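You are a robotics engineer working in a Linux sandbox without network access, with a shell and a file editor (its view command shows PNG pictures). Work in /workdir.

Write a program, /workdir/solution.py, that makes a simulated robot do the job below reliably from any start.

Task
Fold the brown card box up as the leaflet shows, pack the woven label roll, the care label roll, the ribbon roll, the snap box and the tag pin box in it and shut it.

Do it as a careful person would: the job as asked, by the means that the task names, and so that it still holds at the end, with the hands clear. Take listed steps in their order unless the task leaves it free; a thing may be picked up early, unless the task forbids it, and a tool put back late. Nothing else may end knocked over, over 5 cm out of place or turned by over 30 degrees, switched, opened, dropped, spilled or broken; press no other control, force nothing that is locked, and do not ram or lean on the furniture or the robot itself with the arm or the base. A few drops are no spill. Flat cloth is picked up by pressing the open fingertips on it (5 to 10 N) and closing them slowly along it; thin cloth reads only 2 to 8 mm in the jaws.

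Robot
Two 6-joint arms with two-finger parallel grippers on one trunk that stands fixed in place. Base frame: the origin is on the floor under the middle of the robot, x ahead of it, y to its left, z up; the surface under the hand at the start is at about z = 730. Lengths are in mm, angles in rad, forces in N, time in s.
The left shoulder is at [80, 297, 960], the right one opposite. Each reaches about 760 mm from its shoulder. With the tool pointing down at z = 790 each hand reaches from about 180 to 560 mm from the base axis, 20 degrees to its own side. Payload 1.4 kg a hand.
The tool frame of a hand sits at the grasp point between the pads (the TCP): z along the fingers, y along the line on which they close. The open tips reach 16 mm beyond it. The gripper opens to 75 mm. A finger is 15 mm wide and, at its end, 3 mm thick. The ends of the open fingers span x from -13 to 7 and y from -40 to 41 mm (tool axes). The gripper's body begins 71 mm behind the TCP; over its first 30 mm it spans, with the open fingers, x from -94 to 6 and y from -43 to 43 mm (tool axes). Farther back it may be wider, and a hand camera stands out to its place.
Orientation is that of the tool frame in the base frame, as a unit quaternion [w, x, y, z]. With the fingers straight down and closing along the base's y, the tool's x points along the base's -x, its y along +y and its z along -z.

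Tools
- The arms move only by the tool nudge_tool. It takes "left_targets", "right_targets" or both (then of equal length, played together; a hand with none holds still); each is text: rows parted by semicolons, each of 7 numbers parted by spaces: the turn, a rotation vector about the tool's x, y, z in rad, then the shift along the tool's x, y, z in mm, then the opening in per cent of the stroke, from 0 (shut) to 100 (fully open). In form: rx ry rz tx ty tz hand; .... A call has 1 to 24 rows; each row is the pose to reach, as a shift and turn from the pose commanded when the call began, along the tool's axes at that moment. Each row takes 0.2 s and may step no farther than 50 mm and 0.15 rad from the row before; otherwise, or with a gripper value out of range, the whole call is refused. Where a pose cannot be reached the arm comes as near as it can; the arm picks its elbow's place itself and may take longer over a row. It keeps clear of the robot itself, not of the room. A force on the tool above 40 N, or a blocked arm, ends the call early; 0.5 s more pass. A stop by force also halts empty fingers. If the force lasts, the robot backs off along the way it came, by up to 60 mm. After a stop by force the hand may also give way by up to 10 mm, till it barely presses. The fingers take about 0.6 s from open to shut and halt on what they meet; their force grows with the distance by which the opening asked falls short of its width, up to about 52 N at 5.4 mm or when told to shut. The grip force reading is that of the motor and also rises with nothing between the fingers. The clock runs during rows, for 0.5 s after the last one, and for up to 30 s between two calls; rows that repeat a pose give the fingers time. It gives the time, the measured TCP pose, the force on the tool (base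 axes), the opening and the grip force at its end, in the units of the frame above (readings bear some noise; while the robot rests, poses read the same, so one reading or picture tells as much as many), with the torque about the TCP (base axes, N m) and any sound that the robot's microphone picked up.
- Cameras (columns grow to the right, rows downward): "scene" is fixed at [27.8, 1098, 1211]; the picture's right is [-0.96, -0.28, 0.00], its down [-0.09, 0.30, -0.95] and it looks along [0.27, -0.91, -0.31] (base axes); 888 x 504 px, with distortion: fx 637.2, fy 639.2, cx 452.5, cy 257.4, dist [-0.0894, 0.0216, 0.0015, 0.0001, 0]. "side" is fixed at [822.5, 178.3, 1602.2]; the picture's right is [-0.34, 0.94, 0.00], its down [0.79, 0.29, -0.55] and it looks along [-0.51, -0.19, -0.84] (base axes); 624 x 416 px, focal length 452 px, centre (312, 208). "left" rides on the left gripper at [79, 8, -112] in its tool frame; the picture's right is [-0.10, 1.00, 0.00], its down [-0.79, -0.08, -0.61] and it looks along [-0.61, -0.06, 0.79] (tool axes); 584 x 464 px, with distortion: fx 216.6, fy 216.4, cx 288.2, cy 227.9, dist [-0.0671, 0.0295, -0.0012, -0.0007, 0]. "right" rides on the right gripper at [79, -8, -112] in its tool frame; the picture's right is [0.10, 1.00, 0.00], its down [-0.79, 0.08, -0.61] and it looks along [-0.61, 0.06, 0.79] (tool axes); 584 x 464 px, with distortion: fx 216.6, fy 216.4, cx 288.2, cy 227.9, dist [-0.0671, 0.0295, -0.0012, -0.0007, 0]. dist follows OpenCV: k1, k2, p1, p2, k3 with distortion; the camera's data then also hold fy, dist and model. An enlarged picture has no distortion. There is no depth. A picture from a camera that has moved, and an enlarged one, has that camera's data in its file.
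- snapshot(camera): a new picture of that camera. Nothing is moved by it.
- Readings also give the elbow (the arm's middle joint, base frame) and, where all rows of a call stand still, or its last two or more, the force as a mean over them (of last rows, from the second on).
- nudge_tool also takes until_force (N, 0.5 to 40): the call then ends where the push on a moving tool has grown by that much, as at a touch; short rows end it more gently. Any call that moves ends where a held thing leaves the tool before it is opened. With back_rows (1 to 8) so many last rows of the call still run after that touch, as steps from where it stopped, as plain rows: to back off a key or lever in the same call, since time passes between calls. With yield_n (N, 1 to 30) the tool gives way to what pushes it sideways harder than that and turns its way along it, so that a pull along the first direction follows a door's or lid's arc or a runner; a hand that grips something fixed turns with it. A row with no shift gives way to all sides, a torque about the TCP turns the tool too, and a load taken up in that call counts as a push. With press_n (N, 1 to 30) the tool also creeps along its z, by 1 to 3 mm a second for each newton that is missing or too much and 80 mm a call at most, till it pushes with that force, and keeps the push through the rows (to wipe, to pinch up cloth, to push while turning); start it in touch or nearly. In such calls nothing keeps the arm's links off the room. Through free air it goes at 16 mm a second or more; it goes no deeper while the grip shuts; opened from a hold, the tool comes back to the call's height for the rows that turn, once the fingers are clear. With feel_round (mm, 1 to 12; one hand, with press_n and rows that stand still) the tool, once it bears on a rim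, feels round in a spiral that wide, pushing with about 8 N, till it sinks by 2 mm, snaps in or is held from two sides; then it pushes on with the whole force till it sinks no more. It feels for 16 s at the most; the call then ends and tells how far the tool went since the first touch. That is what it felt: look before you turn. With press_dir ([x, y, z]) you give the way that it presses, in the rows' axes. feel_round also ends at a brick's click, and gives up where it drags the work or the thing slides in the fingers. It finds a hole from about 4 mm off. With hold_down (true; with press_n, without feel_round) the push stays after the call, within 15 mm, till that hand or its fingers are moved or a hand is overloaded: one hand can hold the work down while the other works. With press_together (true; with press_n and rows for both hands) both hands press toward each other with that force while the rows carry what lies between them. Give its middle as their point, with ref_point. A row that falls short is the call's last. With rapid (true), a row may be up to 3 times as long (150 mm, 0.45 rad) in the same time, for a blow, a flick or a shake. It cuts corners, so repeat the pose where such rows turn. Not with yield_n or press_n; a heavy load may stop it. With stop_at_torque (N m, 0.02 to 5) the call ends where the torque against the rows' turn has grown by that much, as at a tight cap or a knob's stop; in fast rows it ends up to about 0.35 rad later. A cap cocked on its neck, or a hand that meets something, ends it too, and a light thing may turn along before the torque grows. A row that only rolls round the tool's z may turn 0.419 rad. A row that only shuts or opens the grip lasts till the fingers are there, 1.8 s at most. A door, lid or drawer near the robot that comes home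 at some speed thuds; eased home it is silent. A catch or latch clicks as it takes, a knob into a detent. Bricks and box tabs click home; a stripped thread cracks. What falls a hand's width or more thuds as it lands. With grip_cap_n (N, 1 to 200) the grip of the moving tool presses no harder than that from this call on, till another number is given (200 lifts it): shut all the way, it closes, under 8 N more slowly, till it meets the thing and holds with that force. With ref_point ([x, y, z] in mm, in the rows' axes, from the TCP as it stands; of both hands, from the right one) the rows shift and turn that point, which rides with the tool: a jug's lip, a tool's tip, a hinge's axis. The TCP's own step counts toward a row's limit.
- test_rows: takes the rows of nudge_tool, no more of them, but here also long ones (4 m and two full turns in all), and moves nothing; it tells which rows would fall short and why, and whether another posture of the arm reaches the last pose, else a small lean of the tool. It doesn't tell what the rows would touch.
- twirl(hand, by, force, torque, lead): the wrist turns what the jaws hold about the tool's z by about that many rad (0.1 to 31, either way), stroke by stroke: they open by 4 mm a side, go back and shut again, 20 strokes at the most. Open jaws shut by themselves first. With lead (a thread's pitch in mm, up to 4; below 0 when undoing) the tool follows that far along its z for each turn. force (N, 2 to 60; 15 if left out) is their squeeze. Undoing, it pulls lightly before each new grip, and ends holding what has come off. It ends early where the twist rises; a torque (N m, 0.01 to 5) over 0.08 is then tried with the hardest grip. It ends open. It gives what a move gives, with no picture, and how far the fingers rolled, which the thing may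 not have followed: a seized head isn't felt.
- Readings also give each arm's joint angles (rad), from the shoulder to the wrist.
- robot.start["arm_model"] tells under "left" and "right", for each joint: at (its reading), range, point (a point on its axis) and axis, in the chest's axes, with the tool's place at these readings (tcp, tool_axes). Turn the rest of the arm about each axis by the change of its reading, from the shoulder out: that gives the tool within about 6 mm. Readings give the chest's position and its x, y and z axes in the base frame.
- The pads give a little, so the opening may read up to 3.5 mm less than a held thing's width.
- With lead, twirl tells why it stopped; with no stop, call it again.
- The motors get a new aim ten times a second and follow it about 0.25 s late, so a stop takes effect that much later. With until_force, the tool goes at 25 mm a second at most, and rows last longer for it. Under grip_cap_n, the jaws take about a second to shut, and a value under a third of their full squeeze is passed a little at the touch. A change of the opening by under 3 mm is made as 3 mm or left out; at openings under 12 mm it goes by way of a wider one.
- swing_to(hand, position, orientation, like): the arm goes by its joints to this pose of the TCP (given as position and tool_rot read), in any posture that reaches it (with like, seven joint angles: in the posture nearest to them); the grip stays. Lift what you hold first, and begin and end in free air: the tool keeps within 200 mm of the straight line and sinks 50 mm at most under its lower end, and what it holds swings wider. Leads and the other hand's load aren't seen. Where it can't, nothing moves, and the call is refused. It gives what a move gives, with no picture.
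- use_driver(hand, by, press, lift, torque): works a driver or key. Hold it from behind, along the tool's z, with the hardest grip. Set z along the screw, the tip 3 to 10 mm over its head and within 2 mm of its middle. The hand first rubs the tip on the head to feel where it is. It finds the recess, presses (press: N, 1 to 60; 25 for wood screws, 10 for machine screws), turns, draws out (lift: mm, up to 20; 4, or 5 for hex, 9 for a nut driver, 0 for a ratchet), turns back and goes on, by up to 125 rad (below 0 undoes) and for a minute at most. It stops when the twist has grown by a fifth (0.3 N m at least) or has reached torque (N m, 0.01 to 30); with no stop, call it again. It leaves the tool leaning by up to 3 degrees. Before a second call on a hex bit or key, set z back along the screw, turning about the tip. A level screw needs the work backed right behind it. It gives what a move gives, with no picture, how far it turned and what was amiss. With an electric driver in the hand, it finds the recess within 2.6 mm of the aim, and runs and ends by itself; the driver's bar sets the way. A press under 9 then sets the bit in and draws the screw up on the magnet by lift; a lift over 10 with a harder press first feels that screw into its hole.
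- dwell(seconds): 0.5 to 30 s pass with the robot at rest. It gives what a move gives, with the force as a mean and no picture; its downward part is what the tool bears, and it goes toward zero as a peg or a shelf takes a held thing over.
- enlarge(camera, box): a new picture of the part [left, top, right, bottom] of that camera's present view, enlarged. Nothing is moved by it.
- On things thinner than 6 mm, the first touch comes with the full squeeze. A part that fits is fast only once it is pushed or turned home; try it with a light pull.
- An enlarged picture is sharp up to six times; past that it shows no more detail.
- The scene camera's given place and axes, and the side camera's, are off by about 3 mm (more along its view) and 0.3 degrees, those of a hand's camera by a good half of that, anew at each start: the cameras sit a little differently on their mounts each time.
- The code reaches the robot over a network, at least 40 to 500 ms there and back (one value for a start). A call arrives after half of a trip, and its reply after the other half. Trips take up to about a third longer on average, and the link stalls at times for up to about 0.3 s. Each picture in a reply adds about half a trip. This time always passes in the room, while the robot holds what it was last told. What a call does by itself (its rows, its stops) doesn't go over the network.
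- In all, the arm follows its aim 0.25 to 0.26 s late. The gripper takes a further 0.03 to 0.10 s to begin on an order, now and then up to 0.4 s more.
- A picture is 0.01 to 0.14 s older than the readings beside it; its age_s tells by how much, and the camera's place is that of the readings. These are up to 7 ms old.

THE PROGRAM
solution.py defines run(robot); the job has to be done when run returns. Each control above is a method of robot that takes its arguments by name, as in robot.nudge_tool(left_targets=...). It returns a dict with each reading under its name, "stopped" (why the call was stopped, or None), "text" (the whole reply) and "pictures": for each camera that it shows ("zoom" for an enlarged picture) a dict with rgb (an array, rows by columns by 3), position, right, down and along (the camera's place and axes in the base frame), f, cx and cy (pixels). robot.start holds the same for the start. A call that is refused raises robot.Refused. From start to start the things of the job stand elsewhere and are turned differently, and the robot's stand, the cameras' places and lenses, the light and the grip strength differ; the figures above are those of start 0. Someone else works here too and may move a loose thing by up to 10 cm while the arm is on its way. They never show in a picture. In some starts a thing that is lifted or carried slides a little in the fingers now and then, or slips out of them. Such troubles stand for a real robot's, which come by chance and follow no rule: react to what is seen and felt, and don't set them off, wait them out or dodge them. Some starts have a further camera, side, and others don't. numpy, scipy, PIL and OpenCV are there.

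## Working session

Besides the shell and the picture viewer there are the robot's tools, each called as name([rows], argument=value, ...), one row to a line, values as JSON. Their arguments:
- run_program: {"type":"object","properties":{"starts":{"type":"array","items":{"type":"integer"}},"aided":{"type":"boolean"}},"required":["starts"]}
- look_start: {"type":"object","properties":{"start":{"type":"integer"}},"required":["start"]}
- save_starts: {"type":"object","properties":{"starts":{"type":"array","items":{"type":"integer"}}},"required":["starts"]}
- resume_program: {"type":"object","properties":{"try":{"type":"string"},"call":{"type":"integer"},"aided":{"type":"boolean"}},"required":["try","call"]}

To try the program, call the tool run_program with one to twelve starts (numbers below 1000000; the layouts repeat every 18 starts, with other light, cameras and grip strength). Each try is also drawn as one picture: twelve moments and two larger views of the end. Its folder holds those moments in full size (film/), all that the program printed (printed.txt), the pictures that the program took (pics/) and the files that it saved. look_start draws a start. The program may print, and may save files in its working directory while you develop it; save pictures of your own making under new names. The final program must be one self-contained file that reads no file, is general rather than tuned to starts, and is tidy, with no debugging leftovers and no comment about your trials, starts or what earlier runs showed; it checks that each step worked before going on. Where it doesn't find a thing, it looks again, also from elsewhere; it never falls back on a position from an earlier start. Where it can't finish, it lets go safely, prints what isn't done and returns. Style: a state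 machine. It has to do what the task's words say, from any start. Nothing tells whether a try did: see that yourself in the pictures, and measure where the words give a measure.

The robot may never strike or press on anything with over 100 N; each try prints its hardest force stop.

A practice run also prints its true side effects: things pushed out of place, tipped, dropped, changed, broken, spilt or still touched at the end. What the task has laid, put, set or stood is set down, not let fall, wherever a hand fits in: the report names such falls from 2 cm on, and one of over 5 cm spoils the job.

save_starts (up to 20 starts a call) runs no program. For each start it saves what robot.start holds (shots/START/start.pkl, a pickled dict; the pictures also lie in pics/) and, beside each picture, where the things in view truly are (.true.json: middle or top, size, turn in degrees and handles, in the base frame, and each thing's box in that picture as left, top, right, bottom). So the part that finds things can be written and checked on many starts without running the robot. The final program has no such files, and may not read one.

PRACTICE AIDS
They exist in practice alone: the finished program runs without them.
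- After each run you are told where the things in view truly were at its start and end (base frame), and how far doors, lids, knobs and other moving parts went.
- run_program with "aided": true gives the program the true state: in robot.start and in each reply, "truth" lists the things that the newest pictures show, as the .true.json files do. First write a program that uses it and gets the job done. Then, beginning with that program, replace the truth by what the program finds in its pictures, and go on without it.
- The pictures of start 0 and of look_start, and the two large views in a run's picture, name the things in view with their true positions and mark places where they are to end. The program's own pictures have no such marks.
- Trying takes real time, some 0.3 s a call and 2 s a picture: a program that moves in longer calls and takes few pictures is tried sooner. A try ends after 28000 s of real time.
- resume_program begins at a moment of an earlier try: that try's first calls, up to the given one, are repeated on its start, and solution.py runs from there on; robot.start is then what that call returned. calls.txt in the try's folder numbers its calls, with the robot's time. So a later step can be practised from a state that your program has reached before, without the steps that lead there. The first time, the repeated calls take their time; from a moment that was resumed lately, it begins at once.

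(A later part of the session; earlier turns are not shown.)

```bash
cd /workdir; cat dev/kin.py dev/core.py
```

```text
import numpy as np
from scipy.spatial.transform import Rotation as Rot
SGN={'left':-1.0,'right':1.0}
LO=np.array([-2.583,-1.536,0.035,-1.536,0.035,-2.059]);HI=np.array([3.019,2.059,3.054,1.536,3.107,2.059])
def Rx(a): c,s=np.cos(a),np.sin(a); return np.array([[1,0,0],[0,c,-s],[0,s,c]])
def Ry(a): c,s=np.cos(a),np.sin(a); return np.array([[c,0,s],[0,1,0],[-s,0,c]])
def Rz(a): c,s=np.cos(a),np.sin(a); return np.array([[c,-s,0],[s,c,0],[0,0,1]])
def T_(R=np.eye(3),p=(0,0,0)):
    T=np.eye(4);T[:3,:3]=R;T[:3,3]=p;return T
def inv(T): return T_(T[:3,:3].T,-T[:3,:3].T@T[:3,3])
DOWN=np.diag([-1.,1,-1])
def chain(h,q):
    s=SGN[h];Z=Rz(s*q[0]);b=np.array([60,-s*300,960.])
    sh=b+Z@[20,0,0];el=sh+Z@Ry(q[1])@[0,0,264];w4=el+Z@Ry(q[1]+q[2]-0.24)@[0,0,252.24]
    R0=Z@Ry(q[1]+q[2]+q[3]);W=w4+R0@[0,0,74]
    R=R0@Rx(s*(q[4]-np.pi/2))@Rz(s*q[5]);p=W+R@[44,0,166.3]
    pts=[b,sh,el,w4,W,W];ax=[np.array([0,0,s]),Z[:,1],Z[:,1],Z[:,1],s*R0[:,0],s*R[:,2]]
    return T_(R,p),np.array(pts),np.array(ax)
def fk(h,q): return chain(h,q)[0]
def jac(h,q):
    T,P,A=chain(h,q); return np.r_[np.cross(A,T[:3,3]-P).T,A.T]
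def ik(h,T):
    s=SGN[h];R=T[:3,:3];W=T[:3,3]-R@[44,0,166.3]-[60,-s*300,960.]
    yaw=np.arctan2(W[1],W[0]);M=Rz(-yaw)@R;z=M[:,2]
    pit=np.arctan2(z[0],z[2]); pit=(pit+np.pi/4)%(2*np.pi)-np.pi/4
    a5=-np.arcsin(np.clip(z[1],-1,1));N=Rx(-a5)@Ry(-pit)@M;a6=np.arctan2(N[1,0],N[0,0])
    r=np.hypot(W[0],W[1])-20-74*np.sin(pit);hh=W[2]-74*np.cos(pit)
    c=(r*r+hh*hh-264**2-252.24**2)/(2*264*252.24)
    if abs(c)>1: return None
    e=np.arccos(c);q1=np.arctan2(r,hh)-np.arctan2(252.24*np.sin(e),264+252.24*c);q2=e+0.24
    return np.array([s*yaw,q1,q2,pit-q1-q2,np.pi/2+s*a5,s*a6])
def margin(q): return -9 if q is None else min((q-LO).min(),(HI-q).min())
def readT(r,h):
    w=r[h+'_tool_rot'];return T_(Rot.from_quat([w[1],w[2],w[3],w[0]]).as_matrix(),r[h+'_position'])
def readq(r,h): return np.delete(np.array(r[h+'_joint angles']),2)
def quat(R): x=Rot.from_matrix(R).as_quat(); return [float(x[3]),float(x[0]),float(x[1]),float(x[2])]
def rv(R): return Rot.from_matrix(R).as_rotvec()
def vr(v): return Rot.from_rotvec(v).as_matrix()
def interp(A,B,t): return T_(A[:3,:3]@vr(t*rv(A[:3,:3].T@B[:3,:3])),A[:3,3]+t*(B[:3,3]-A[:3,3]))
def rowtext(C,Ts,g):
    out=[]
    for i,T in enumerate(Ts):
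        D=inv(C)@T; out.append(' '.join('%.5f'%v for v in rv(D[:3,:3]))+' '+' '.join('%.2f'%v for v in D[:3,3])+' %.1f'%(g[i] if np.ndim(g) else g))
    return '; '.join(out)
import pickle,time,re
from vis import *
HANDS=('left','right');OTHER={'left':'right','right':'left'}
TABLE=730.0
HINGES=NAMES[1:]
FRICTION=np.array([7.3,6.5,6.5,14,13.5,13])*1e-3
LOADFRICTION=np.array([2.3,2.3,2.4,10,12,10])*1e-3
BIAS=np.array([0,-2,-4.5,0,1,1])*1e-3
STIFF=np.array([80,80,80,10,10,10.])
SAG=np.array([0,8,0,25,25,10])*1e-3
def unit(v): v=np.asarray(v,float); return v/np.linalg.norm(v)
class Belief:
    """Gaussian estimate of arm errors, camera errors, box pose and crease angles."""
    def __init__(s,start):
        blocks=[('stand',[.004,.015,.004,2,2,3],0),('scene',[.005]*3+[3]*3,0),('side',[.005]*3+[3]*3,0),('box',[100,100,1],0),('lift',[.002,.002,.3],0),('ang',[.3]*14,0)]
        for h in HANDS: blocks+=[('off'+h,[.012,.015,.015,.03,.035,.025],0),('mount'+h,[.003]*3+[1.5]*3,0),('slack'+h,[.002,.002,.002,.005,.005,.005],0)]
        s.ix={};sd=[]
        for n,d,_ in blocks: s.ix[n]=np.arange(len(sd),len(sd)+len(d));sd+=d
        s.sd0=np.array(sd,float);s.x=np.zeros(len(sd));s.P=np.diag(s.sd0**2)
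        s.mount={h:inv(readT(start,h))@camT(start['pictures'][h]) for h in HANDS}
        s.seen={h:None for h in HANDS}
    def reset(s,i,val,sd):
        i=np.atleast_1d(i);s.x[i]=val;s.P[i,:]=0;s.P[:,i]=0;s.P[i,i]=np.square(sd)
    def loosen(s,i,sd): i=np.atleast_1d(i);s.P[i,i]+=np.square(sd)
    def ai(s,n): return s.ix['ang'][HINGES.index(n)]
    def setang(s,n,a,sd): s.reset(s.ai(n),a,sd)
    def ang(s,x=None): return dict(zip(HINGES,(s.x if x is None else x)[s.ix['ang']]))
    def box(s,x=None,flat=True):
        x=s.x if x is None else x;b=x[s.ix['box']];T=T_(Rz(b[2]),[b[0],b[1],TABLE+1.5])
        if flat: return T
        l=x[s.ix['lift']];return T@T_(vr([l[0],l[1],0]),[0,0,l[2]])
    def stand(s,x): P=T_(p=[60,0,960]);return P@expT(x[s.ix['stand']])@inv(P)
    def dq(s,h,q,x,slack):
        T,P,A=chain(h,q);c=(P[4]+T[:3,3])/2
        return x[s.ix['off'+h]]+SAG*(np.cross(c-P,[0,0,-1.])*A).sum(1)/300+(x[s.ix['slack'+h]] if slack else 0)
    def hand(s,h,q,x=None,slack=False):
        x=s.x if x is None else x
        return s.stand(x)@fk(h,q+s.dq(h,q,x,slack))
    def motor(s,h,T):
        q=ik(h,inv(s.stand(s.x))@T)
        return None if q is None else q-s.dq(h,q,s.x,False)
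    def cam(s,p,x=None):
        x=s.x if x is None else x;c=p['camera']
        if c in HANDS: return s.hand(c,p['q'],x,True)@s.mount[c]@expT(x[s.ix['mount'+c]])
        return camT(p)@expT(x[s.ix[c]])
    def take(s,p,c):
        p=dict(p);p['camera']=c
        if c in HANDS:
            p['q']=ik(c,camT(p)@inv(s.mount[c]))
            if s.seen[c] is None or np.abs(p['q']-s.seen[c]).max()>.004:
                i=s.ix['slack'+c];s.reset(i,0,s.sd0[i])
            s.seen[c]=p['q']
        return p
    def view(s,p,x=None): return inv(s.cam(p,x))@s.box(x,False)
    def jacobian(s,p,x,k,P,n):
        V=s.view(p,x);ang=s.ang(x);F=frames(ang);Xb=place(F,k,P);X=app(V,Xb);u=proj(p,X)
        G=np.stack([((proj(p,X+.05*e)-u)*n).sum(1)/.05 for e in np.eye(3)],1)
        J=np.zeros((len(k),len(x)));c=p['camera'];Vi=inv(V);Gt=np.c_[np.cross(X,G),G]
        for b in ['box','lift']+(['stand','off'+c,'mount'+c,'slack'+c] if c in HANDS else [c]):
            for i in s.ix[b]:
                y=x.copy();y[i]+=1e-5;D=s.view(p,y)@Vi
                J[:,i]=Gt@np.r_[D[2,1],D[0,2],D[1,0],D[:3,3]]/1e-5
        Gb=G@V[:3,:3]
        for j,nm in enumerate(HINGES):
            m=np.isin(k,MOVES[nm])
            if m.any():
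                _,pt,ax,_=PANELS[nm];a=F[nm][:3,:3]@np.r_[ax,0];o=app(F[nm],[*pt,0])
                J[m,s.ix['ang'][j]]=(np.cross(a,Xb[m]-o)*Gb[m]).sum(1)*np.pi/180
        return u,J
    def fit(s,pics,Ls=(30,20,13,8,5,4,3),x0=None,commit=True):
        for p in pics: prep(p)
        x=(s.x if x0 is None else x0).copy();I0=np.linalg.inv(s.P);A=I0;good=tot=0
        for L in Ls:
            obs=[];tot=0
            for p in pics:
                k,P,u,nr,wt=silhouette(p,s.view(p,x),s.ang(x))
                if len(k)<6: continue
                d,ok,vis=search(p,u,nr,L);tot+=vis.sum()
                if ok.sum()>3: obs.append((p,k[ok],P[ok],nr[ok],(u+nr*d[:,None])[ok],wt[ok]))
            for it in range(2):
                A=I0.copy();g=I0@(x-s.x);good=0
                for p,k,P,n,tg,wt in obs:
                    u,J=s.jacobian(p,x,k,P,n);r=((u-tg)*n).sum(1);r0=r.copy();dx=np.zeros(len(x))
                    sc=max(.8,L/(2.5+2*it));w=wt/(1+(r/sc)**2)**2/(sc*sc*4)
                    A+=J.T@(J*w[:,None]);g+=J.T@(w*r);good+=(np.abs(r)<1.5).sum()
                x=x-np.linalg.solve(A,g)
        if commit: s.x=x;P=np.linalg.inv(A);s.P=(P+P.T)/2
        return good/max(tot,1),good,x
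def _moves():
    M={}
    for n in NAMES:
        a=n
        while a!='floor': M.setdefault(a,[]).append(NAMES.index(n));a=PANELS[a][0]
    return M
MOVES=_moves()

def gravity(h,q):
    T,P,A=chain(h,q);G=np.zeros(6)
    for c,m,n in zip([(P[1]+P[2])/2,(P[2]+P[3])/2,(P[3]+P[4])/2,app(T,[-30,0,-105])],(1.3,1.0,.45,.9),(2,3,4,6)):
        G[:n]+=(np.cross(c-P[:n],[0,0,-9.81*m])*A[:n]).sum(1)/1000
    return G
def wrench(f): return np.zeros(6) if f is None else np.r_[f,np.zeros(6-len(f))]
class Short(Exception): pass
class Rig:
    def __init__(s,robot,state=None):
        s.robot=robot;s.r=robot.start;s.log=[];s.doubt=set()
        if state is None:
            s.B=Belief(robot.start);s.cmd={h:readT(s.r,h) for h in HANDS};s.grip={h:100. for h in HANDS}
            s.sgn={h:np.zeros(6) for h in HANDS};s.des={h:s.q(h) for h in HANDS};s.push={h:np.zeros(3) for h in HANDS};s.n=0
        else: s.__dict__.update(state)
    def save(s,name):
        pickle.dump({k:v for k,v in s.__dict__.items() if k not in('robot','r','log')},open(name+'.pkl','wb'));print('SAVED',name,'call',s.n)
    def call(s,f,**k):
        s.n+=1;r=getattr(s.robot,f)(**k)
        if 'left_position' in r: s.r=r
        return r
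    def q(s,h):
        q=ik(h,readT(s.r,h));q0=readq(s.r,h)
        return q if q is not None and np.abs(q-q0).max()<.004 else q0
    def pose(s,h): return s.B.hand(h,s.q(h))
    def aim(s,h): return s.B.hand(h,s.des[h])
    def pic(s,c): return s.B.take(s.call('snapshot',camera=c)['pictures'][c],c)
    def zoom(s,c,box): return s.B.take(s.call('enlarge',camera=c,box=[int(v) for v in box])['pictures']['zoom'],c)
    def send(s,poses,grips,**kw):
        n=len(next(iter(poses.values())));rows={h:[] for h in poses};gs={h:[] for h in poses};prev={h:s.cmd[h] for h in poses}
        for i in range(n):
            m=1
            for h in poses:
                D=inv(prev[h])@poses[h][i];m=max(m,int(np.ceil(max(np.linalg.norm(D[:3,3])/49,np.linalg.norm(rv(D[:3,:3]))/.147))))
            for h in poses:
                rows[h]+=[interp(prev[h],poses[h][i],(j+1)/m) for j in range(m)];gs[h]+=[grips[h][i]]*m;prev[h]=poses[h][i]
        n=len(next(iter(rows.values())));nc=-(-n//24);cut=[round(n*i/nc) for i in range(nc+1)]
        for a,b in zip(cut,cut[1:]):
            r=s.call('nudge_tool',**{h+'_targets':rowtext(s.cmd[h],rows[h][a:b],gs[h][a:b]) for h in rows},**kw)
            for h in rows: s.cmd[h]=rows[h][b-1];s.grip[h]=gs[h][b-1]
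            odd=[l for l in r['text'].split('\n') if not l.startswith(('stops so far','left_','right_','t:','chest','left joints','right joints'))]
            if odd: print('   !',s.n,odd)
            if r['stopped'] and 'left the tool' in r['text']:
                i=a+int(re.search(r'in row (\d+)',r['text'])[1])-1
                for h in HANDS:
                    if h not in rows: rows[h]=[s.cmd[h]]*n;gs[h]=[s.grip[h]]*n
                    s.cmd[h]=readT(r,h)
                s.doubt=set(HANDS)
                return s.send({h:rows[h][i:] for h in rows},{h:gs[h][i:] for h in rows},**kw)
            if r['stopped']:
                for h in rows: print('   ',h,r[h+'_contact_force'],r[h+'_ft_torque'],'q',s.q(h).round(2).tolist(),'cmd',[ik(h,T).round(2).tolist() for T in rows[h][a:a+3]])
                s.doubt=set(HANDS)
                for h in HANDS: s.cmd[h]=readT(r,h);s.des[h]=s.q(h);s.push[h]=np.zeros(6);s.sgn[h]=np.zeros(6)
            if r['stopped'] or any('out of reach' in k for k in r): raise Short(str(odd))
        return r
    def resync(s,h):
        T=fk(h,s.des[h]);s.call('swing_to',hand=h,position=T[:3,3].tolist(),orientation=quat(T[:3,:3]),like=np.insert(s.des[h],2,0).tolist())
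        s.cmd[h]=T;s.sgn[h]=np.zeros(6);s.doubt.discard(h);print('resync',h,(s.q(h)-s.des[h]).round(3).tolist())
    def command(s,h,q,push,most=.24):
        w=wrench(push);J=jac(h,q);tau=J[:3].T@w[:3]/1000+J[3:].T@w[3:]
        tau*=min(1,most/max(1e-9,np.abs(tau/STIFF).max()))
        qc=q+(FRICTION+LOADFRICTION*np.abs(tau-gravity(h,q)))*s.sgn[h]+BIAS+tau/STIFF
        return fk(h,np.clip(qc,LO+.002,HI-.002))
    def play(s,paths,hold=0,**kw):
        """paths: hand -> list of (motor angles, push, grip)"""
        n=max(len(p) for p in paths.values())+hold;poses={};grips={}
        for h,p in paths.items():
            p=p+[p[-1]]*(n-len(p));poses[h]=[];grips[h]=[];prev=s.des[h]
            for i,(q,f,g) in enumerate(p):
                s.sgn[h]=np.clip(s.sgn[h]+(q-prev)/.003,-1,1);prev=q
                poses[h].append(s.command(h,q,f,.17 if i==n-1 else .26));grips[h].append(g)
            s.des[h]=prev;s.push[h]=f
        return s.send(poses,grips,**kw)
    def line(s,h,way,speed=150,turn=.6):
        """way: list of T or (T,push[,grip]); straight legs"""
        out=[];A=s.aim(h);f0=wrench(s.push[h]);g=s.grip[h]
        for w in way:
            w=w if isinstance(w,tuple) else (w,)
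            T=w[0];f=wrench(w[1] if len(w)>1 else None);g=w[2] if len(w)>2 else g
            D=inv(A)@T;n=int(max(1,np.ceil(max(np.linalg.norm(D[:3,3])/speed*5,np.linalg.norm(rv(D[:3,:3]))/turn*5,np.linalg.norm(f-f0)/7)-1e-6)))
            for i in range(n):
                q=s.B.motor(h,interp(A,T,(i+1)/n))
                if margin(q)<0: raise Short('%s unreachable %s %s'%(h,T[:3,3].round(),q))
                out.append((q,f0+(f-f0)*(i+1)/n,g))
            A=T;f0=f
        return out
    def move(s,h,way,speed=150,turn=.6,hold=0,**kw): return s.play({h:s.line(h,way,speed,turn)},hold,**kw)
    def joints(s,h,T,grip=None):
        q1=s.B.motor(h,T);q0=s.des[h]
        if margin(q1)<0: raise Short('%s unreachable %s %s'%(h,T[:3,3].round(),q1))
        D=inv(fk(h,q0))@fk(h,q1)
        n=int(np.ceil(max(1,np.abs(q1-q0).max()/.12,np.linalg.norm(D[:3,3])/40,np.linalg.norm(rv(D[:3,:3]))/.12)))
        return [(q0+(q1-q0)*(i+1)/n,np.zeros(3),s.grip[h] if grip is None else grip) for i in range(n)]
    def settle(s,h,tol=1.5,tries=3):
        extra=np.zeros(6)
        for i in range(tries):
            q=s.q(h);e=s.des[h]-q;err=np.linalg.norm(jac(h,q)[:3]@e)
            if err<tol: break
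            sg=np.clip(e/.003,-1,1);extra=np.where(sg*s.sgn[h]>.5,extra+.8*e,0);s.sgn[h]=sg
            s.send({h:[s.command(h,s.des[h]+extra,s.push[h])]*2},{h:[s.grip[h]]*2})
        return np.linalg.norm((s.aim(h)-s.pose(h))[:3,3])
def tool(tip,z,x):
    """pose with the fingertips at tip, pointing along z, tool x nearest to x"""
    z=unit(z);x=unit(np.asarray(x,float)-z*(z@np.asarray(x,float)));return T_(np.stack([x,np.cross(z,x),z],1),np.asarray(tip,float)-16*z)
def tip(T): return T[:3,3]+16*T[:3,2]
def truth(r):
    o={}
    for t in r.get('truth') or []:
        n=t['name']
        if n[15:] in TRUE: o[TRUE[n[15:]]]=t['now']
        elif n=='brown card box': o['box']=t['centre']+[t['yaw'],t['tilt']]
    return o
def initbox(g):
    T=boxT(g.robot.start['truth']);g.B.reset(g.B.ix['box'],[T[0,3],T[1,3],np.arctan2(T[1,0],T[0,0])],[3,3,.02])
```

```bash
cd /workdir; cat dev/vis.py dev/plan.py dev/xp.py
```

```text
import cv2,numpy as np
from kin import *
TH=3.0
def mir(P): return [(-x,y) for x,y in P]
_side=[(96.5,-63.5),(141.7,-63.5),(141.7,63.5),(96.5,63.5)]
_fe=[(99.5,-63.3),(99.5,-122),(129.5,-122),(139.7,-102),(139.7,-63.3)]
_be=[(139.7,63.3),(139.7,95),(129.5,115.5),(99.5,115.5),(99.5,63.3)]
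_wing=[(92.5,117.7),(99,118.5),(107,124),(115,133),(122,144),(129,158),(129,213.5),(92.5,227.7)]
# name: parent, hinge point, hinge axis, outline
PANELS={
 'floor':(None,None,None,[(-96.5,-66.5),(96.5,-66.5),(96.5,66.5),(-96.5,66.5)]),
 'sideR':('floor',(96.5,0),(0,-1),_side),'sideL':('floor',(-96.5,0),(0,1),mir(_side)[::-1]),
 'earFR':('sideR',(0,-63.3),(-1,0),_fe),'earFL':('sideL',(0,-63.3),(-1,0),mir(_fe)[::-1]),
 'earBR':('sideR',(0,63.3),(1,0),_be),'earBL':('sideL',(0,63.3),(1,0),mir(_be)[::-1]),
 'front':('floor',(0,-66.5),(-1,0),[(-98,-111.5),(98,-111.5),(98,-72),(96.5,-66.5),(-96.5,-66.5),(-98,-72)]),
 'top':('front',(0,-111.5),(-1,0),[(-93.5,-118.2),(93.5,-118.2),(93.5,-111.5),(-93.5,-111.5)]),
 'inner':('top',(0,-118.2),(-1,0),[(-93.5,-118.2),(-91,-162),(-71,-162),(-69,-165),(-37.5,-165),(-35,-162),(35,-162),(37.5,-165),(69,-165),(71,-162),(91,-162),(93.5,-118.2)]),
 'back':('floor',(0,66.5),(1,0),[(-96.5,66.5),(96.5,66.5),(96.5,111.6),(-96.5,111.6)]),
 'lid':('back',(0,111.6),(1,0),[(-92.5,111.6),(92.5,111.6),(92.5,234.6),(-92.5,234.6)]),
 'wingR':('lid',(92.5,0),(0,-1),_wing),'wingL':('lid',(-92.5,0),(0,1),mir(_wing)[::-1]),
 'flap':('lid',(0,234.6),(1,0),[(-87,234.6),(87,234.6),(75.5,271.3),(-75.5,271.3)]),
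}
NAMES=list(PANELS)
TRUE={'right side':'sideR','left side':'sideL','right front ear':'earFR','left front ear':'earFL','right back ear':'earBR','left back ear':'earBL','front wall':'front','wall top':'top','inner wall':'inner','back wall':'back','lid':'lid','right lid wing':'wingR','left lid wing':'wingL','lid flap':'flap'}
def frames(ang):
    F={}
    for n,(par,p,a,_) in PANELS.items():
        if par is None: F[n]=np.eye(4);continue
        R=vr(np.r_[a,0]*np.radians(ang.get(n,0.)));c=np.r_[p,0.]
        F[n]=F[par]@T_(R,c-R@c)
    return F
def app(T,P): return np.asarray(P)@T[:3,:3].T+T[:3,3]
def camT(p): 
    R=np.stack([p['right'],p['down'],p['along']],1);u,_,v=np.linalg.svd(R);return T_(u@v,p['position'])
def proj(p,X):
    z=np.maximum(X[...,2],1e-3);x=X[...,0]/z;y=X[...,1]/z
    if 'dist' in p:
        k1,k2,p1,p2,k3=p['dist'];r2=np.minimum(x*x+y*y,9);g=1+r2*(k1+r2*(k2+r2*k3))
        x,y=x*g+2*p1*x*y+p2*(r2+2*x*x),y*g+p1*(r2+2*y*y)+2*p2*x*y
    return np.stack([x*p['f']+p['cx'],y*p.get('fy',p['f'])+p['cy']],-1)
def rays(p,uv):
    uv=np.asarray(uv,float).reshape(-1,1,2);K=np.array([[p['f'],0,p['cx']],[0,p.get('fy',p['f']),p['cy']],[0,0,1]])
    x=cv2.undistortPointsIter(uv,K,np.array(p.get('dist',[0]*5),float),None,None,(3,30,1e-6)).reshape(-1,2)
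    return np.c_[x,np.ones(len(x))]
def boxT(truth):
    b=[t for t in truth if t['name']=='brown card box'][0]
    return T_(Rz(np.radians(b['yaw'])),np.array(b['centre'])+[0,0,.5])
def draw(p,Tcb,ang,im=None,col=(0,255,0),s=1,z=1.5):
    im=cv2.resize(p['rgb'][...,::-1].copy(),None,fx=s,fy=s,interpolation=cv2.INTER_CUBIC) if im is None else im
    F=frames(ang)
    for n,(_,_,_,P) in PANELS.items():
        P=np.array(P,float);Q=np.concatenate([np.linspace(a,b,8) for a,b in zip(P,np.roll(P,-1,0))])
        X=app(Tcb@F[n],np.c_[Q,np.full(len(Q),z)]);u=(proj(p,X)+.5)*s-.5
        ok=(X[:,2]>10)&(np.abs(u).max(1)<5000)&(np.hypot(X[:,0],X[:,1])<2.2*X[:,2])
        for i in range(len(u)-1):
            if ok[i] and ok[i+1]: cv2.line(im,tuple((u[i]*16).astype(int).tolist()),tuple((u[i+1]*16).astype(int).tolist()),col,1,cv2.LINE_AA,4)
    return im
def loadpic(f):
    import json
    p=json.load(open(f[:-4]+'.json'));p['rgb']=cv2.imread(f)[...,::-1].copy();return p

def chroma(rgb,blur=0.7):
    f=cv2.GaussianBlur(rgb.astype(np.float32),(0,0),blur)+2
    a=np.log(f[...,0]/f[...,1]);b=np.log(f[...,1]/f[...,2]);v=f.mean(2)
    return a,b,v
def greypoint(a,b,v):
    m=(v>70)&(v<245)
    H,ea,eb=np.histogram2d(a[m][::3],b[m][::3],bins=50,range=[[-.25,.25],[-.25,.25]])
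    H=cv2.GaussianBlur(H,(0,0),1.5);i,j=np.unravel_index(H.argmax(),H.shape)
    return ea[i]+.005,eb[j]+.005
def cardmap(rgb,blur=0.7):
    a,b,v=chroma(rgb,blur);g=greypoint(a,b,v);a=a-g[0];b=b-g[1]
    t=(a*.165+b*.255)/.0923;d=(a*.255-b*.165)/.304
    return np.clip(t,0,1)*np.exp(-(d/.11)**4)*np.clip((2.4-t)*2,0,1),t,v

def _samples(step=5.0):
    S=[]
    for k,n in enumerate(NAMES):
        P=np.array(PANELS[n][3],float)
        area=np.sum(P[:,0]*np.roll(P[:,1],-1)-P[:,1]*np.roll(P[:,0],-1))
        for a,b in zip(P,np.roll(P,-1,0)):
            L=np.linalg.norm(b-a);e=(b-a)/L;m=max(1,int(round(L/step)))
            if L<4: continue
            for t in (np.arange(m)+.5)/m: S.append([k,*(a+t*(b-a)),*e,*(np.sign(area)*np.array([e[1],-e[0]]))])
    return np.array(S)
SAMP=_samples()
def clipnear(X,z0=15):
    out=[]
    for a,b in zip(X,np.roll(X,-1,0)):
        if a[2]>=z0: out.append(a)
        if (a[2]>=z0)!=(b[2]>=z0): out.append(a+(b-a)*(z0-a[2])/(b[2]-a[2]))
    return np.array(out)
def polypix(p,X):
    X=clipnear(X)
    if len(X)<3: return None
    t=np.arange(10)[None,:,None]/10
    X=(X[:,None]*(1-t)+np.roll(X,-1,0)[:,None]*t).reshape(-1,3)
    return np.clip(proj(p,X),-4000,4000)
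def rendermask(p,Tcb,F):
    M=np.zeros(p['rgb'].shape[:2],np.uint8)
    for n in NAMES:
        P=np.array(PANELS[n][3],float)
        for z in (-1.5,1.5):
            u=polypix(p,app(Tcb@F[n],np.c_[P,np.full(len(P),z)]))
            if u is not None: cv2.fillPoly(M,[(u*8).round().astype(np.int32)],1,shift=3)
    return M
def samp(im,u,border=0):
    u=np.asarray(u,np.float32);sh=u.shape[:-1];u=u.reshape(len(u),-1,2)
    return cv2.remap(im,u[...,0].copy(),u[...,1].copy(),cv2.INTER_LINEAR,borderMode=cv2.BORDER_CONSTANT,borderValue=border).reshape(sh)
def place(F,k,P):
    M=np.array([F[n] for n in NAMES])[k]
    return np.einsum('nij,nj->ni',M[:,:3,:3],P)+M[:,:3,3]
def prep(p):
    if 'card' in p: return
    c,t,v=cardmap(p['rgb']);p['card']=c;p['v']=v
    vm=np.median(v[c>.8]) if (c>.8).sum()>200 else np.median(v)
    dark=((v<.62*vm)&(c<.5)).astype(np.uint8)
    dark=cv2.dilate(cv2.morphologyEx(dark,cv2.MORPH_OPEN,np.ones((5,5),np.uint8)),np.ones((7,7),np.uint8))
    p['free']=(1-dark).astype(np.float32)
def silhouette(p,Tcb,ang):
    F=frames(ang);k=SAMP[:,0].astype(int);n=len(k)
    mk=lambda xy,z:app(Tcb,place(F,k,np.c_[xy,np.full(n,z)]))
    X=mk(SAMP[:,1:3],0);u=proj(p,X)
    e=proj(p,mk(SAMP[:,1:3]+SAMP[:,3:5],0))-u;le=np.linalg.norm(e,axis=1)+1e-9;nr=np.c_[e[:,1],-e[:,0]]/le[:,None]
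    nr*=np.where(((proj(p,mk(SAMP[:,1:3]+SAMP[:,5:7],0))-u)*nr).sum(1)<0,-1,1)[:,None]
    z=np.where(((proj(p,mk(SAMP[:,1:3],1.5))-u)*nr).sum(1)>0,1.5,-1.5)
    P=np.c_[SAMP[:,1:3],z];u=proj(p,app(Tcb,place(F,k,P)))
    H,W=p['rgb'].shape[:2];M=rendermask(p,Tcb,F).astype(np.float32)
    ok=(X[:,2]>20)&(u[:,0]>3)&(u[:,0]<W-4)&(u[:,1]>3)&(u[:,1]<H-4)&(np.hypot(X[:,0],X[:,1])<2.3*X[:,2])
    ok&=samp(M,u[:,None]+nr[:,None]*np.array([2.5,4,6])[None,:,None]).max(1)<.3
    return k[ok],P[ok],u[ok],nr[ok],np.clip(le[ok]*5/4,.2,1)
def search(p,u,nr,L):
    w=4;s=np.arange(-L-w,L+w+.01,.5);U=u[:,None]+nr[:,None]*s[None,:,None]
    c=samp(p['card'],U);fr=samp(p['free'],U)
    m=2*w;ker=np.r_[np.linspace(.4,1,m),0,-np.linspace(1,.4,m)];ker/=ker[:m].sum()
    sc=cv2.filter2D(c,-1,ker[None].astype(np.float32))[:,m:-m];fr=cv2.erode(fr,np.ones((1,2*m+1),np.uint8))[:,m:-m];s=s[m:-m]
    sc=sc*(fr>.9);j=(sc*(1-.3*(s/L)**2)).argmax(1);i=np.arange(len(u));best=sc[i,j]
    jj=np.clip(j,1,len(s)-2);a,b,c_=sc[i,jj-1],sc[i,jj],sc[i,jj+1]
    d=s[jj]+.5*np.clip(.5*(a-c_)/np.minimum(a-2*b+c_,-1e-6),-1,1)
    return d,(best>.4)&(j==jj),fr[:,len(s)//2]>.9
def expT(x): return T_(vr(x[:3]),x[3:6])
def fitcam(p,Tcb0,ang,sig=(.06,8),Ls=(35,25,16,10,6,4,3),piv=(0,-15,145)):
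    """camera correction only"""
    prep(p);x=np.zeros(6);Pv=T_(p=piv);W=np.r_[[1/sig[0]]*3,[1/sig[1]]*3]
    Tx=lambda x:Pv@inv(expT(x))@inv(Pv)@Tcb0
    F=frames(ang);q=0;cov=np.eye(6)
    for L in Ls:
        k,P,u,nr,wt=silhouette(p,Tx(x),ang)
        if len(k)<10: return Tx(x),0,0,cov
        d,ok,vis=search(p,u,nr,L);tg=u+nr*d[:,None];X=place(F,k,P)[ok];n=nr[ok];tg=tg[ok]
        f=lambda x:((proj(p,app(Tx(x),X))-tg)*n).sum(1)
        for it in range(4):
            r=f(x);J=np.stack([(f(x+np.eye(6)[i]*h)-r)/h for i,h in enumerate([1e-4]*3+[1e-2]*3)],1)
            sc=max(.7,L/(3+it));w=wt[ok]/(1+(r/sc)**2)**2/(sc*sc*4)
            A=J.T@(J*w[:,None])+np.diag(W*W);x=x-np.linalg.solve(A,J.T@(w*r)+W*W*x)
        cov=np.linalg.inv(A);r=f(x)
    return Tx(x),(np.abs(r)<1.2).sum()/max(1,vis.sum()),(np.abs(r)<1.2).sum(),cov
from core import *
from itertools import product
from scipy.spatial.distance import cdist
UP=np.array([0,0,1.])
FINGER=np.array([[0,0,11,5],[-3,1,0,9],[-8,2,-14,12],[-8,4,-32,14],[-30,4,-28,13],[-8,8,-48,17],[-40,8,-48,18],[-72,8,-52,17]],float)
PALM=np.array([[x,y,-70,20] for x in(-78,-55,-32,-8) for y in(-24,0,24)]+[[-44,0,z,30] for z in(-100,-120,-140,-166,-185)]+[[88,0,-122,18]]+[[x,0,-122,8] for x in(0,18,36,54,70)],float)
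RADII=np.r_[FINGER[:,3],FINGER[:,3],PALM[:,3],[30]*3,[32]*3,25,[32]*9]
TIPS=np.r_[0:5,8:13]
GUARD=RADII+np.r_[[-10]*16,[-5]*3,[-14]*9,-14,-8,2,2,5,-8,[-3]*5,0,0,6,0,3,1,7,[0]*9]
def balls(h,q,w=0):
    T,P,A=chain(h,q);x0=SGN[h]*A[4];f=FINGER[:,:3]+[0,w/2,0]
    return np.r_[app(T,np.r_[f,f*[1,-1,1],PALM[:,:3]]),P[4]-np.outer([30,45,65],x0),P[3]+np.outer([0,-20,20],A[3]),[(P[3]+P[4])/2-x0*40],P[2]+np.outer(np.linspace(0,.9,9),P[3]-P[2])]
def shelfgap(C): return np.maximum(C[...,0]-170,C[...,2]-875)-RADII
def armgap(A,B,R=RADII):
    n=len(RADII);return (cdist(np.reshape(A,(-1,3)),np.reshape(B,(-1,3))).reshape(len(A),n,len(B),n).min((0,2))-R[:,None]-R).min()
def _grid():
    k=[];P=[]
    for i,n in enumerate(NAMES):
        O=np.array(PANELS[n][3],np.float32);lo,hi=O.min(0),O.max(0)
        G=[p for p in product(*[np.linspace(a,b,int((b-a)/12)+2) for a,b in zip(lo,hi)]) if cv2.pointPolygonTest(O,p,True)>-1]
        k+=[i]*len(G);P+=G
    return np.array(k),np.c_[P,np.zeros(len(P))]
GRID=_grid()
def standing(B,ang=None,skip=()):
    P=place(frames(B.ang() if ang is None else ang),*GRID);m=(P[:,2]>6)&~np.isin(GRID[0],[NAMES.index(n) for n in skip])
    return app(B.box(),P[m])
def rate(B,h,keys,obst=None,alone=0):
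    """score (about mm of slack) and spheres (true, commanded) of key poses (T,opening mm[,wrench])"""
    sc=25;S=[];K=[]
    for T,w,*f in keys:
        q=B.motor(h,T);m=margin(q)
        if m<.03: return -99,None
        C=balls(h,q,w);S.append(C);K.append(C);far=np.ones(len(C),bool);far[TIPS]=False
        if f:
            J=jac(h,q);qc=q+(J[:3].T@f[0][:3]/1000+J[3:].T@f[0][3:])/STIFF;K[-1]=balls(h,qc,w)
            sc=min(sc,margin(qc)*100,shelfgap(K[-1]).min(),(.27-np.abs(qc-q).max())*300)
        sc=min(sc,(m-.05)*100,(q[2]-.5)*60,shelfgap(C).min()-5,(C[:,2]-RADII-TABLE)[far].min()-3)
        if obst is not None and len(obst): sc=min(sc,(cdist(C[far],obst).min(1)-RADII[far]).min()*1.5)
    return sc,(np.array(S[alone:]),np.array(K[alone:]))
def ranked(B,h,cands,obst=None,alone=0):
    """cands: (cost, keys, data) -> best first (score, spheres, hand, data)"""
    out=[]
    for cost,keys,data in cands:
        sc,S=rate(B,h,keys,obst,alone)
        if S is not None: out.append((sc-cost,S,h,data,sc))
    return sorted(out,key=lambda o:-o[0])
def pair(workers,holders):
    best=None
    for w in workers[:12]:
        for o in holders[OTHER[w[2]]]:
            base=w[0]+.5*o[0]
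            if best and base<=best[0]: break
            gap=min(armgap(w[1][0],o[1][0])+4,armgap(w[1][1],o[1][1],GUARD));sc=base-max(0,30-gap)*.5-max(0,18-gap)*3
            if best is None or sc>best[0]: best=(sc,w,o,gap)
    if best is None: raise Short('no way to place both hands')
    return best
from core import *
np.set_printoptions(precision=1,suppress=True,linewidth=200)
def calib(g):
    B=g.B;initbox(g)
    for c in ('scene','left','right','side'): B.fit([B.take(g.robot.start['pictures'][c],c)])
    c=B.box()[:3,3]
    for h in HANDS:
        s=-SGN[h];o=OTHER[h]
        g.play({o:g.joints(o,tool([300,-s*330,900],[0,0,-1],[-1,0,0]),0)})
        for p,z,x in [([20,s*60,110],[0,0,-1],[-1,0,0]),([60,s*20,80],[.3,-.4*s,-1],[-1,.6*s,0]),([20,-20*s,70],[.4,0,-1],[-.5,s,0])]:
            g.play({h:g.joints(h,tool(c+p,z,x),0)},hold=1);B.fit([g.pic(h)])
    g.play({'right':g.joints('right',tool([300,-330,900],[0,0,-1],[-1,0,0]),0)})
def bt(g,p,z,x): return g.B.box()@tool(p,z,x)
def bv(g,v): return g.B.box()[:3,:3]@np.asarray(v,float)
def btip(g,h): return app(inv(g.B.box()),tip(g.pose(h)))
def peek(g,tag='',cam='side',at=(0,0,20),w=330,hs=HANDS):
    p=g.robot.start['pictures'].get(cam) if not hasattr(g,'cams') else g.cams[cam]
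    X=app(inv(camT(p))@g.B.box(),[at]);u=proj(p,X)[0];r=w/2*p['f']/X[0,2];H,W=p['rgb'].shape[:2]
    z=g.call('enlarge',camera=cam,box=[int(max(0,u[0]-r)),int(max(0,u[1]-r/1.5)),int(min(W-1,u[0]+r)),int(min(H-1,u[1]+r/1.5))])
    t=truth(z);g.k=getattr(g,'k',0)+1
    im=z['pictures']['zoom']['rgb'][...,::-1].copy();cv2.imwrite('k%02d_%s.jpg'%(g.k,tag),cv2.convertScaleAbs(im,alpha=1.15))
    print(g.k,tag,{k:v for k,v in t.items() if k=='box' or abs(v)>1.5},*[(h[0],btip(g,h).round(1).tolist(),g.r[h+'_contact_force']) for h in hs])
    return t
def begin(robot,f=None):
    g=Rig(robot,pickle.load(open(f,'rb')) if f else None)
    if not f: g.cams={c:dict(p) for c,p in robot.start['pictures'].items()}
    g.k=0
    return g
def pad(g,p,z,n,w,sx=1):
    """pose whose finger has its inner tip edge at p (box frame), pad facing n; w opening mm; sx picks the roll"""
    z=unit(z);n=unit(np.asarray(n,float)-z*(z@np.asarray(n,float)));y=sx*n
    return g.B.box()@T_(np.stack([np.cross(y,z),y,z],1),np.asarray(p,float)+n*w/2-16*z)
def padtip(g,h,sx=1):
    return app(inv(g.B.box())@g.pose(h),[0,-sx*g.r[h+'_gripper_width']/2,16])
def hpeek(g,h,tag,box=(150,130,430,330)):
    z=g.call('enlarge',camera=h,box=list(box));g.k+=1;t=truth(z)
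    cv2.imwrite('k%02d_%s.jpg'%(g.k,tag),cv2.convertScaleAbs(z['pictures']['zoom']['rgb'][...,::-1].copy(),alpha=1.15));return t
def at(T,p,f):
    """wrench about the TCP of T for force f applied at base point p"""
    return np.r_[f,np.cross((np.asarray(p)-T[:3,3])/1000,f)]
def bp(g,p): return app(g.B.box(),p)
def show(g,h,tag,pic=False,cam=None):
    if cam: t=peek(g,tag,cam=cam,hs=[h]);return t
    if pic: t=hpeek(g,h,tag,(110,110,450,360))
    else: t=truth(g.call('enlarge',camera='side',box=[150,100,620,400]))
    r=g.r;old=getattr(g,'old',{});g.old=t
    print(tag,{k:v for k,v in t.items() if k not in old or np.abs(np.subtract(v,old[k])).max()>.4},padtip(g,h,1).round(1),padtip(g,h,-1).round(1),r[h+'_contact_force'],r[h+'_gripper_width'],r[h+'_grip_force'])
    return t
def sync(g,t):
    b=t['box'];g.B.reset(g.B.ix['box'],[b[0],b[1],np.radians(b[3])],[1,1,.01])
    for k,v in t.items():
        if k!='box': g.B.setang(k,v,1)


def foldup(g,h,h0,u,L,sx,lat=0,over=20,cycles=7,name='',F=27,cap=14,tm=18,until=200):
    u=np.r_[u,0.];v=np.cross([0,0,1.],u);h0=np.r_[h0,0.]
    def P(d,t,w,f=0,gr=None,z=1.5,sh=0):
        t=np.radians(t);p=h0-d*u+[0,0,z];T=pad(g,p,np.sin(t)*u+lat*v-[0,0,np.cos(t)],u,w,sx)
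        return (T,at(T,bp(g,p+sh*w*u),[0,0,-f]),w/.75 if gr is None else gr)
    def width(d,t,e):
        for a in np.radians(np.arange(0,130)):
            x,z=d+L*np.cos(a),L*np.sin(a)-3;c,s=np.cos(np.radians(t)),np.sin(np.radians(t))
            if z*c-x*s>=e: return x*c+z*s
        return d
    a0=0;w0=75;t0=-2.3
    for c in range(cycles):
        hz=L*np.cos(np.radians(a0));d=min(28,75-hz-7);last=a0>=38
        if c==0: g.play({h:g.joints(h,P(d,t0,w0,z=60)[0],w0/.75)})
        g.move(h,[P(d,t0,w0,z=10)],speed=60)
        g.move(h,[P(d,t0,w0)]+[P(d,t0,w0,F,sh=.1)]*2+[P(d,t0,d+hz,F,0,sh=.1)]*5,speed=40,grip_cap_n=cap);show(g,h,'pinch%d'%c)
        e=L*np.sin(np.radians(a0));t=over if last else tm;d=g.r[h+'_gripper_width']-hz
        way=[P(d,x,width(d,x,e),F,0) for x in np.linspace(t0,t,9)[1:]];way+=way[-1:]*2
        if last: way+=[P(d,t,d*np.cos(np.radians(t))+3,F,0)]*7
        w=55 if last else 75;f=way[-1]
        g.move(h,way+[(f[0],f[1],w/.75),(f[0],f[1]/2,w/.75),P(d,t,w,5),P(d,t,w,z=8)],turn=.3,speed=60)
        if last: g.move(h,[P(d+10,t,55,z=60)])
        t=show(g,h,'rest%d'%c);a0=t.get(name,a0+20);sync(g,t)
        if last or a0<1 or a0>until: break
    return t

def hinge(g,name,ang=None):
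    """frame of a crease in the base frame: x outward along the parent, y along the crease, z the parent's inner normal"""
    par,p,a,P=PANELS[name];F=frames(g.B.ang() if ang is None else ang)[par];a=np.r_[a,0.];u=np.cross([0,0,1.],a)
    P=np.c_[np.array(P,float),np.zeros(len(P))];p=np.r_[p,0.];on=P[np.abs((P-p)@u)<.1]
    return g.B.box()@F@T_(np.stack([u,-a,[0,0,1.]],1),on.mean(0))
def face(H,a,r,s=0,lat=0,sx=1,off=0):
    """jaws astride a panel at a degrees, TCP r from the crease"""
    a=np.radians(a);d=np.array([np.cos(a),0,np.sin(a)]);n=np.array([-np.sin(a),0,np.cos(a)])
    z=-unit(d+[0,lat,0]);y=sx*n
    return H@T_(np.stack([np.cross(y,z),y,z],1),r*d+[0,s,0]+off*n)
def park(g,h):
    T=g.aim(h).copy();T[2,3]+=70;g.move(h,[T])
    g.play({h:g.joints(h,tool([300,-SGN[h]*330,900],[0,0,-1],[-1,0,0]))})
```

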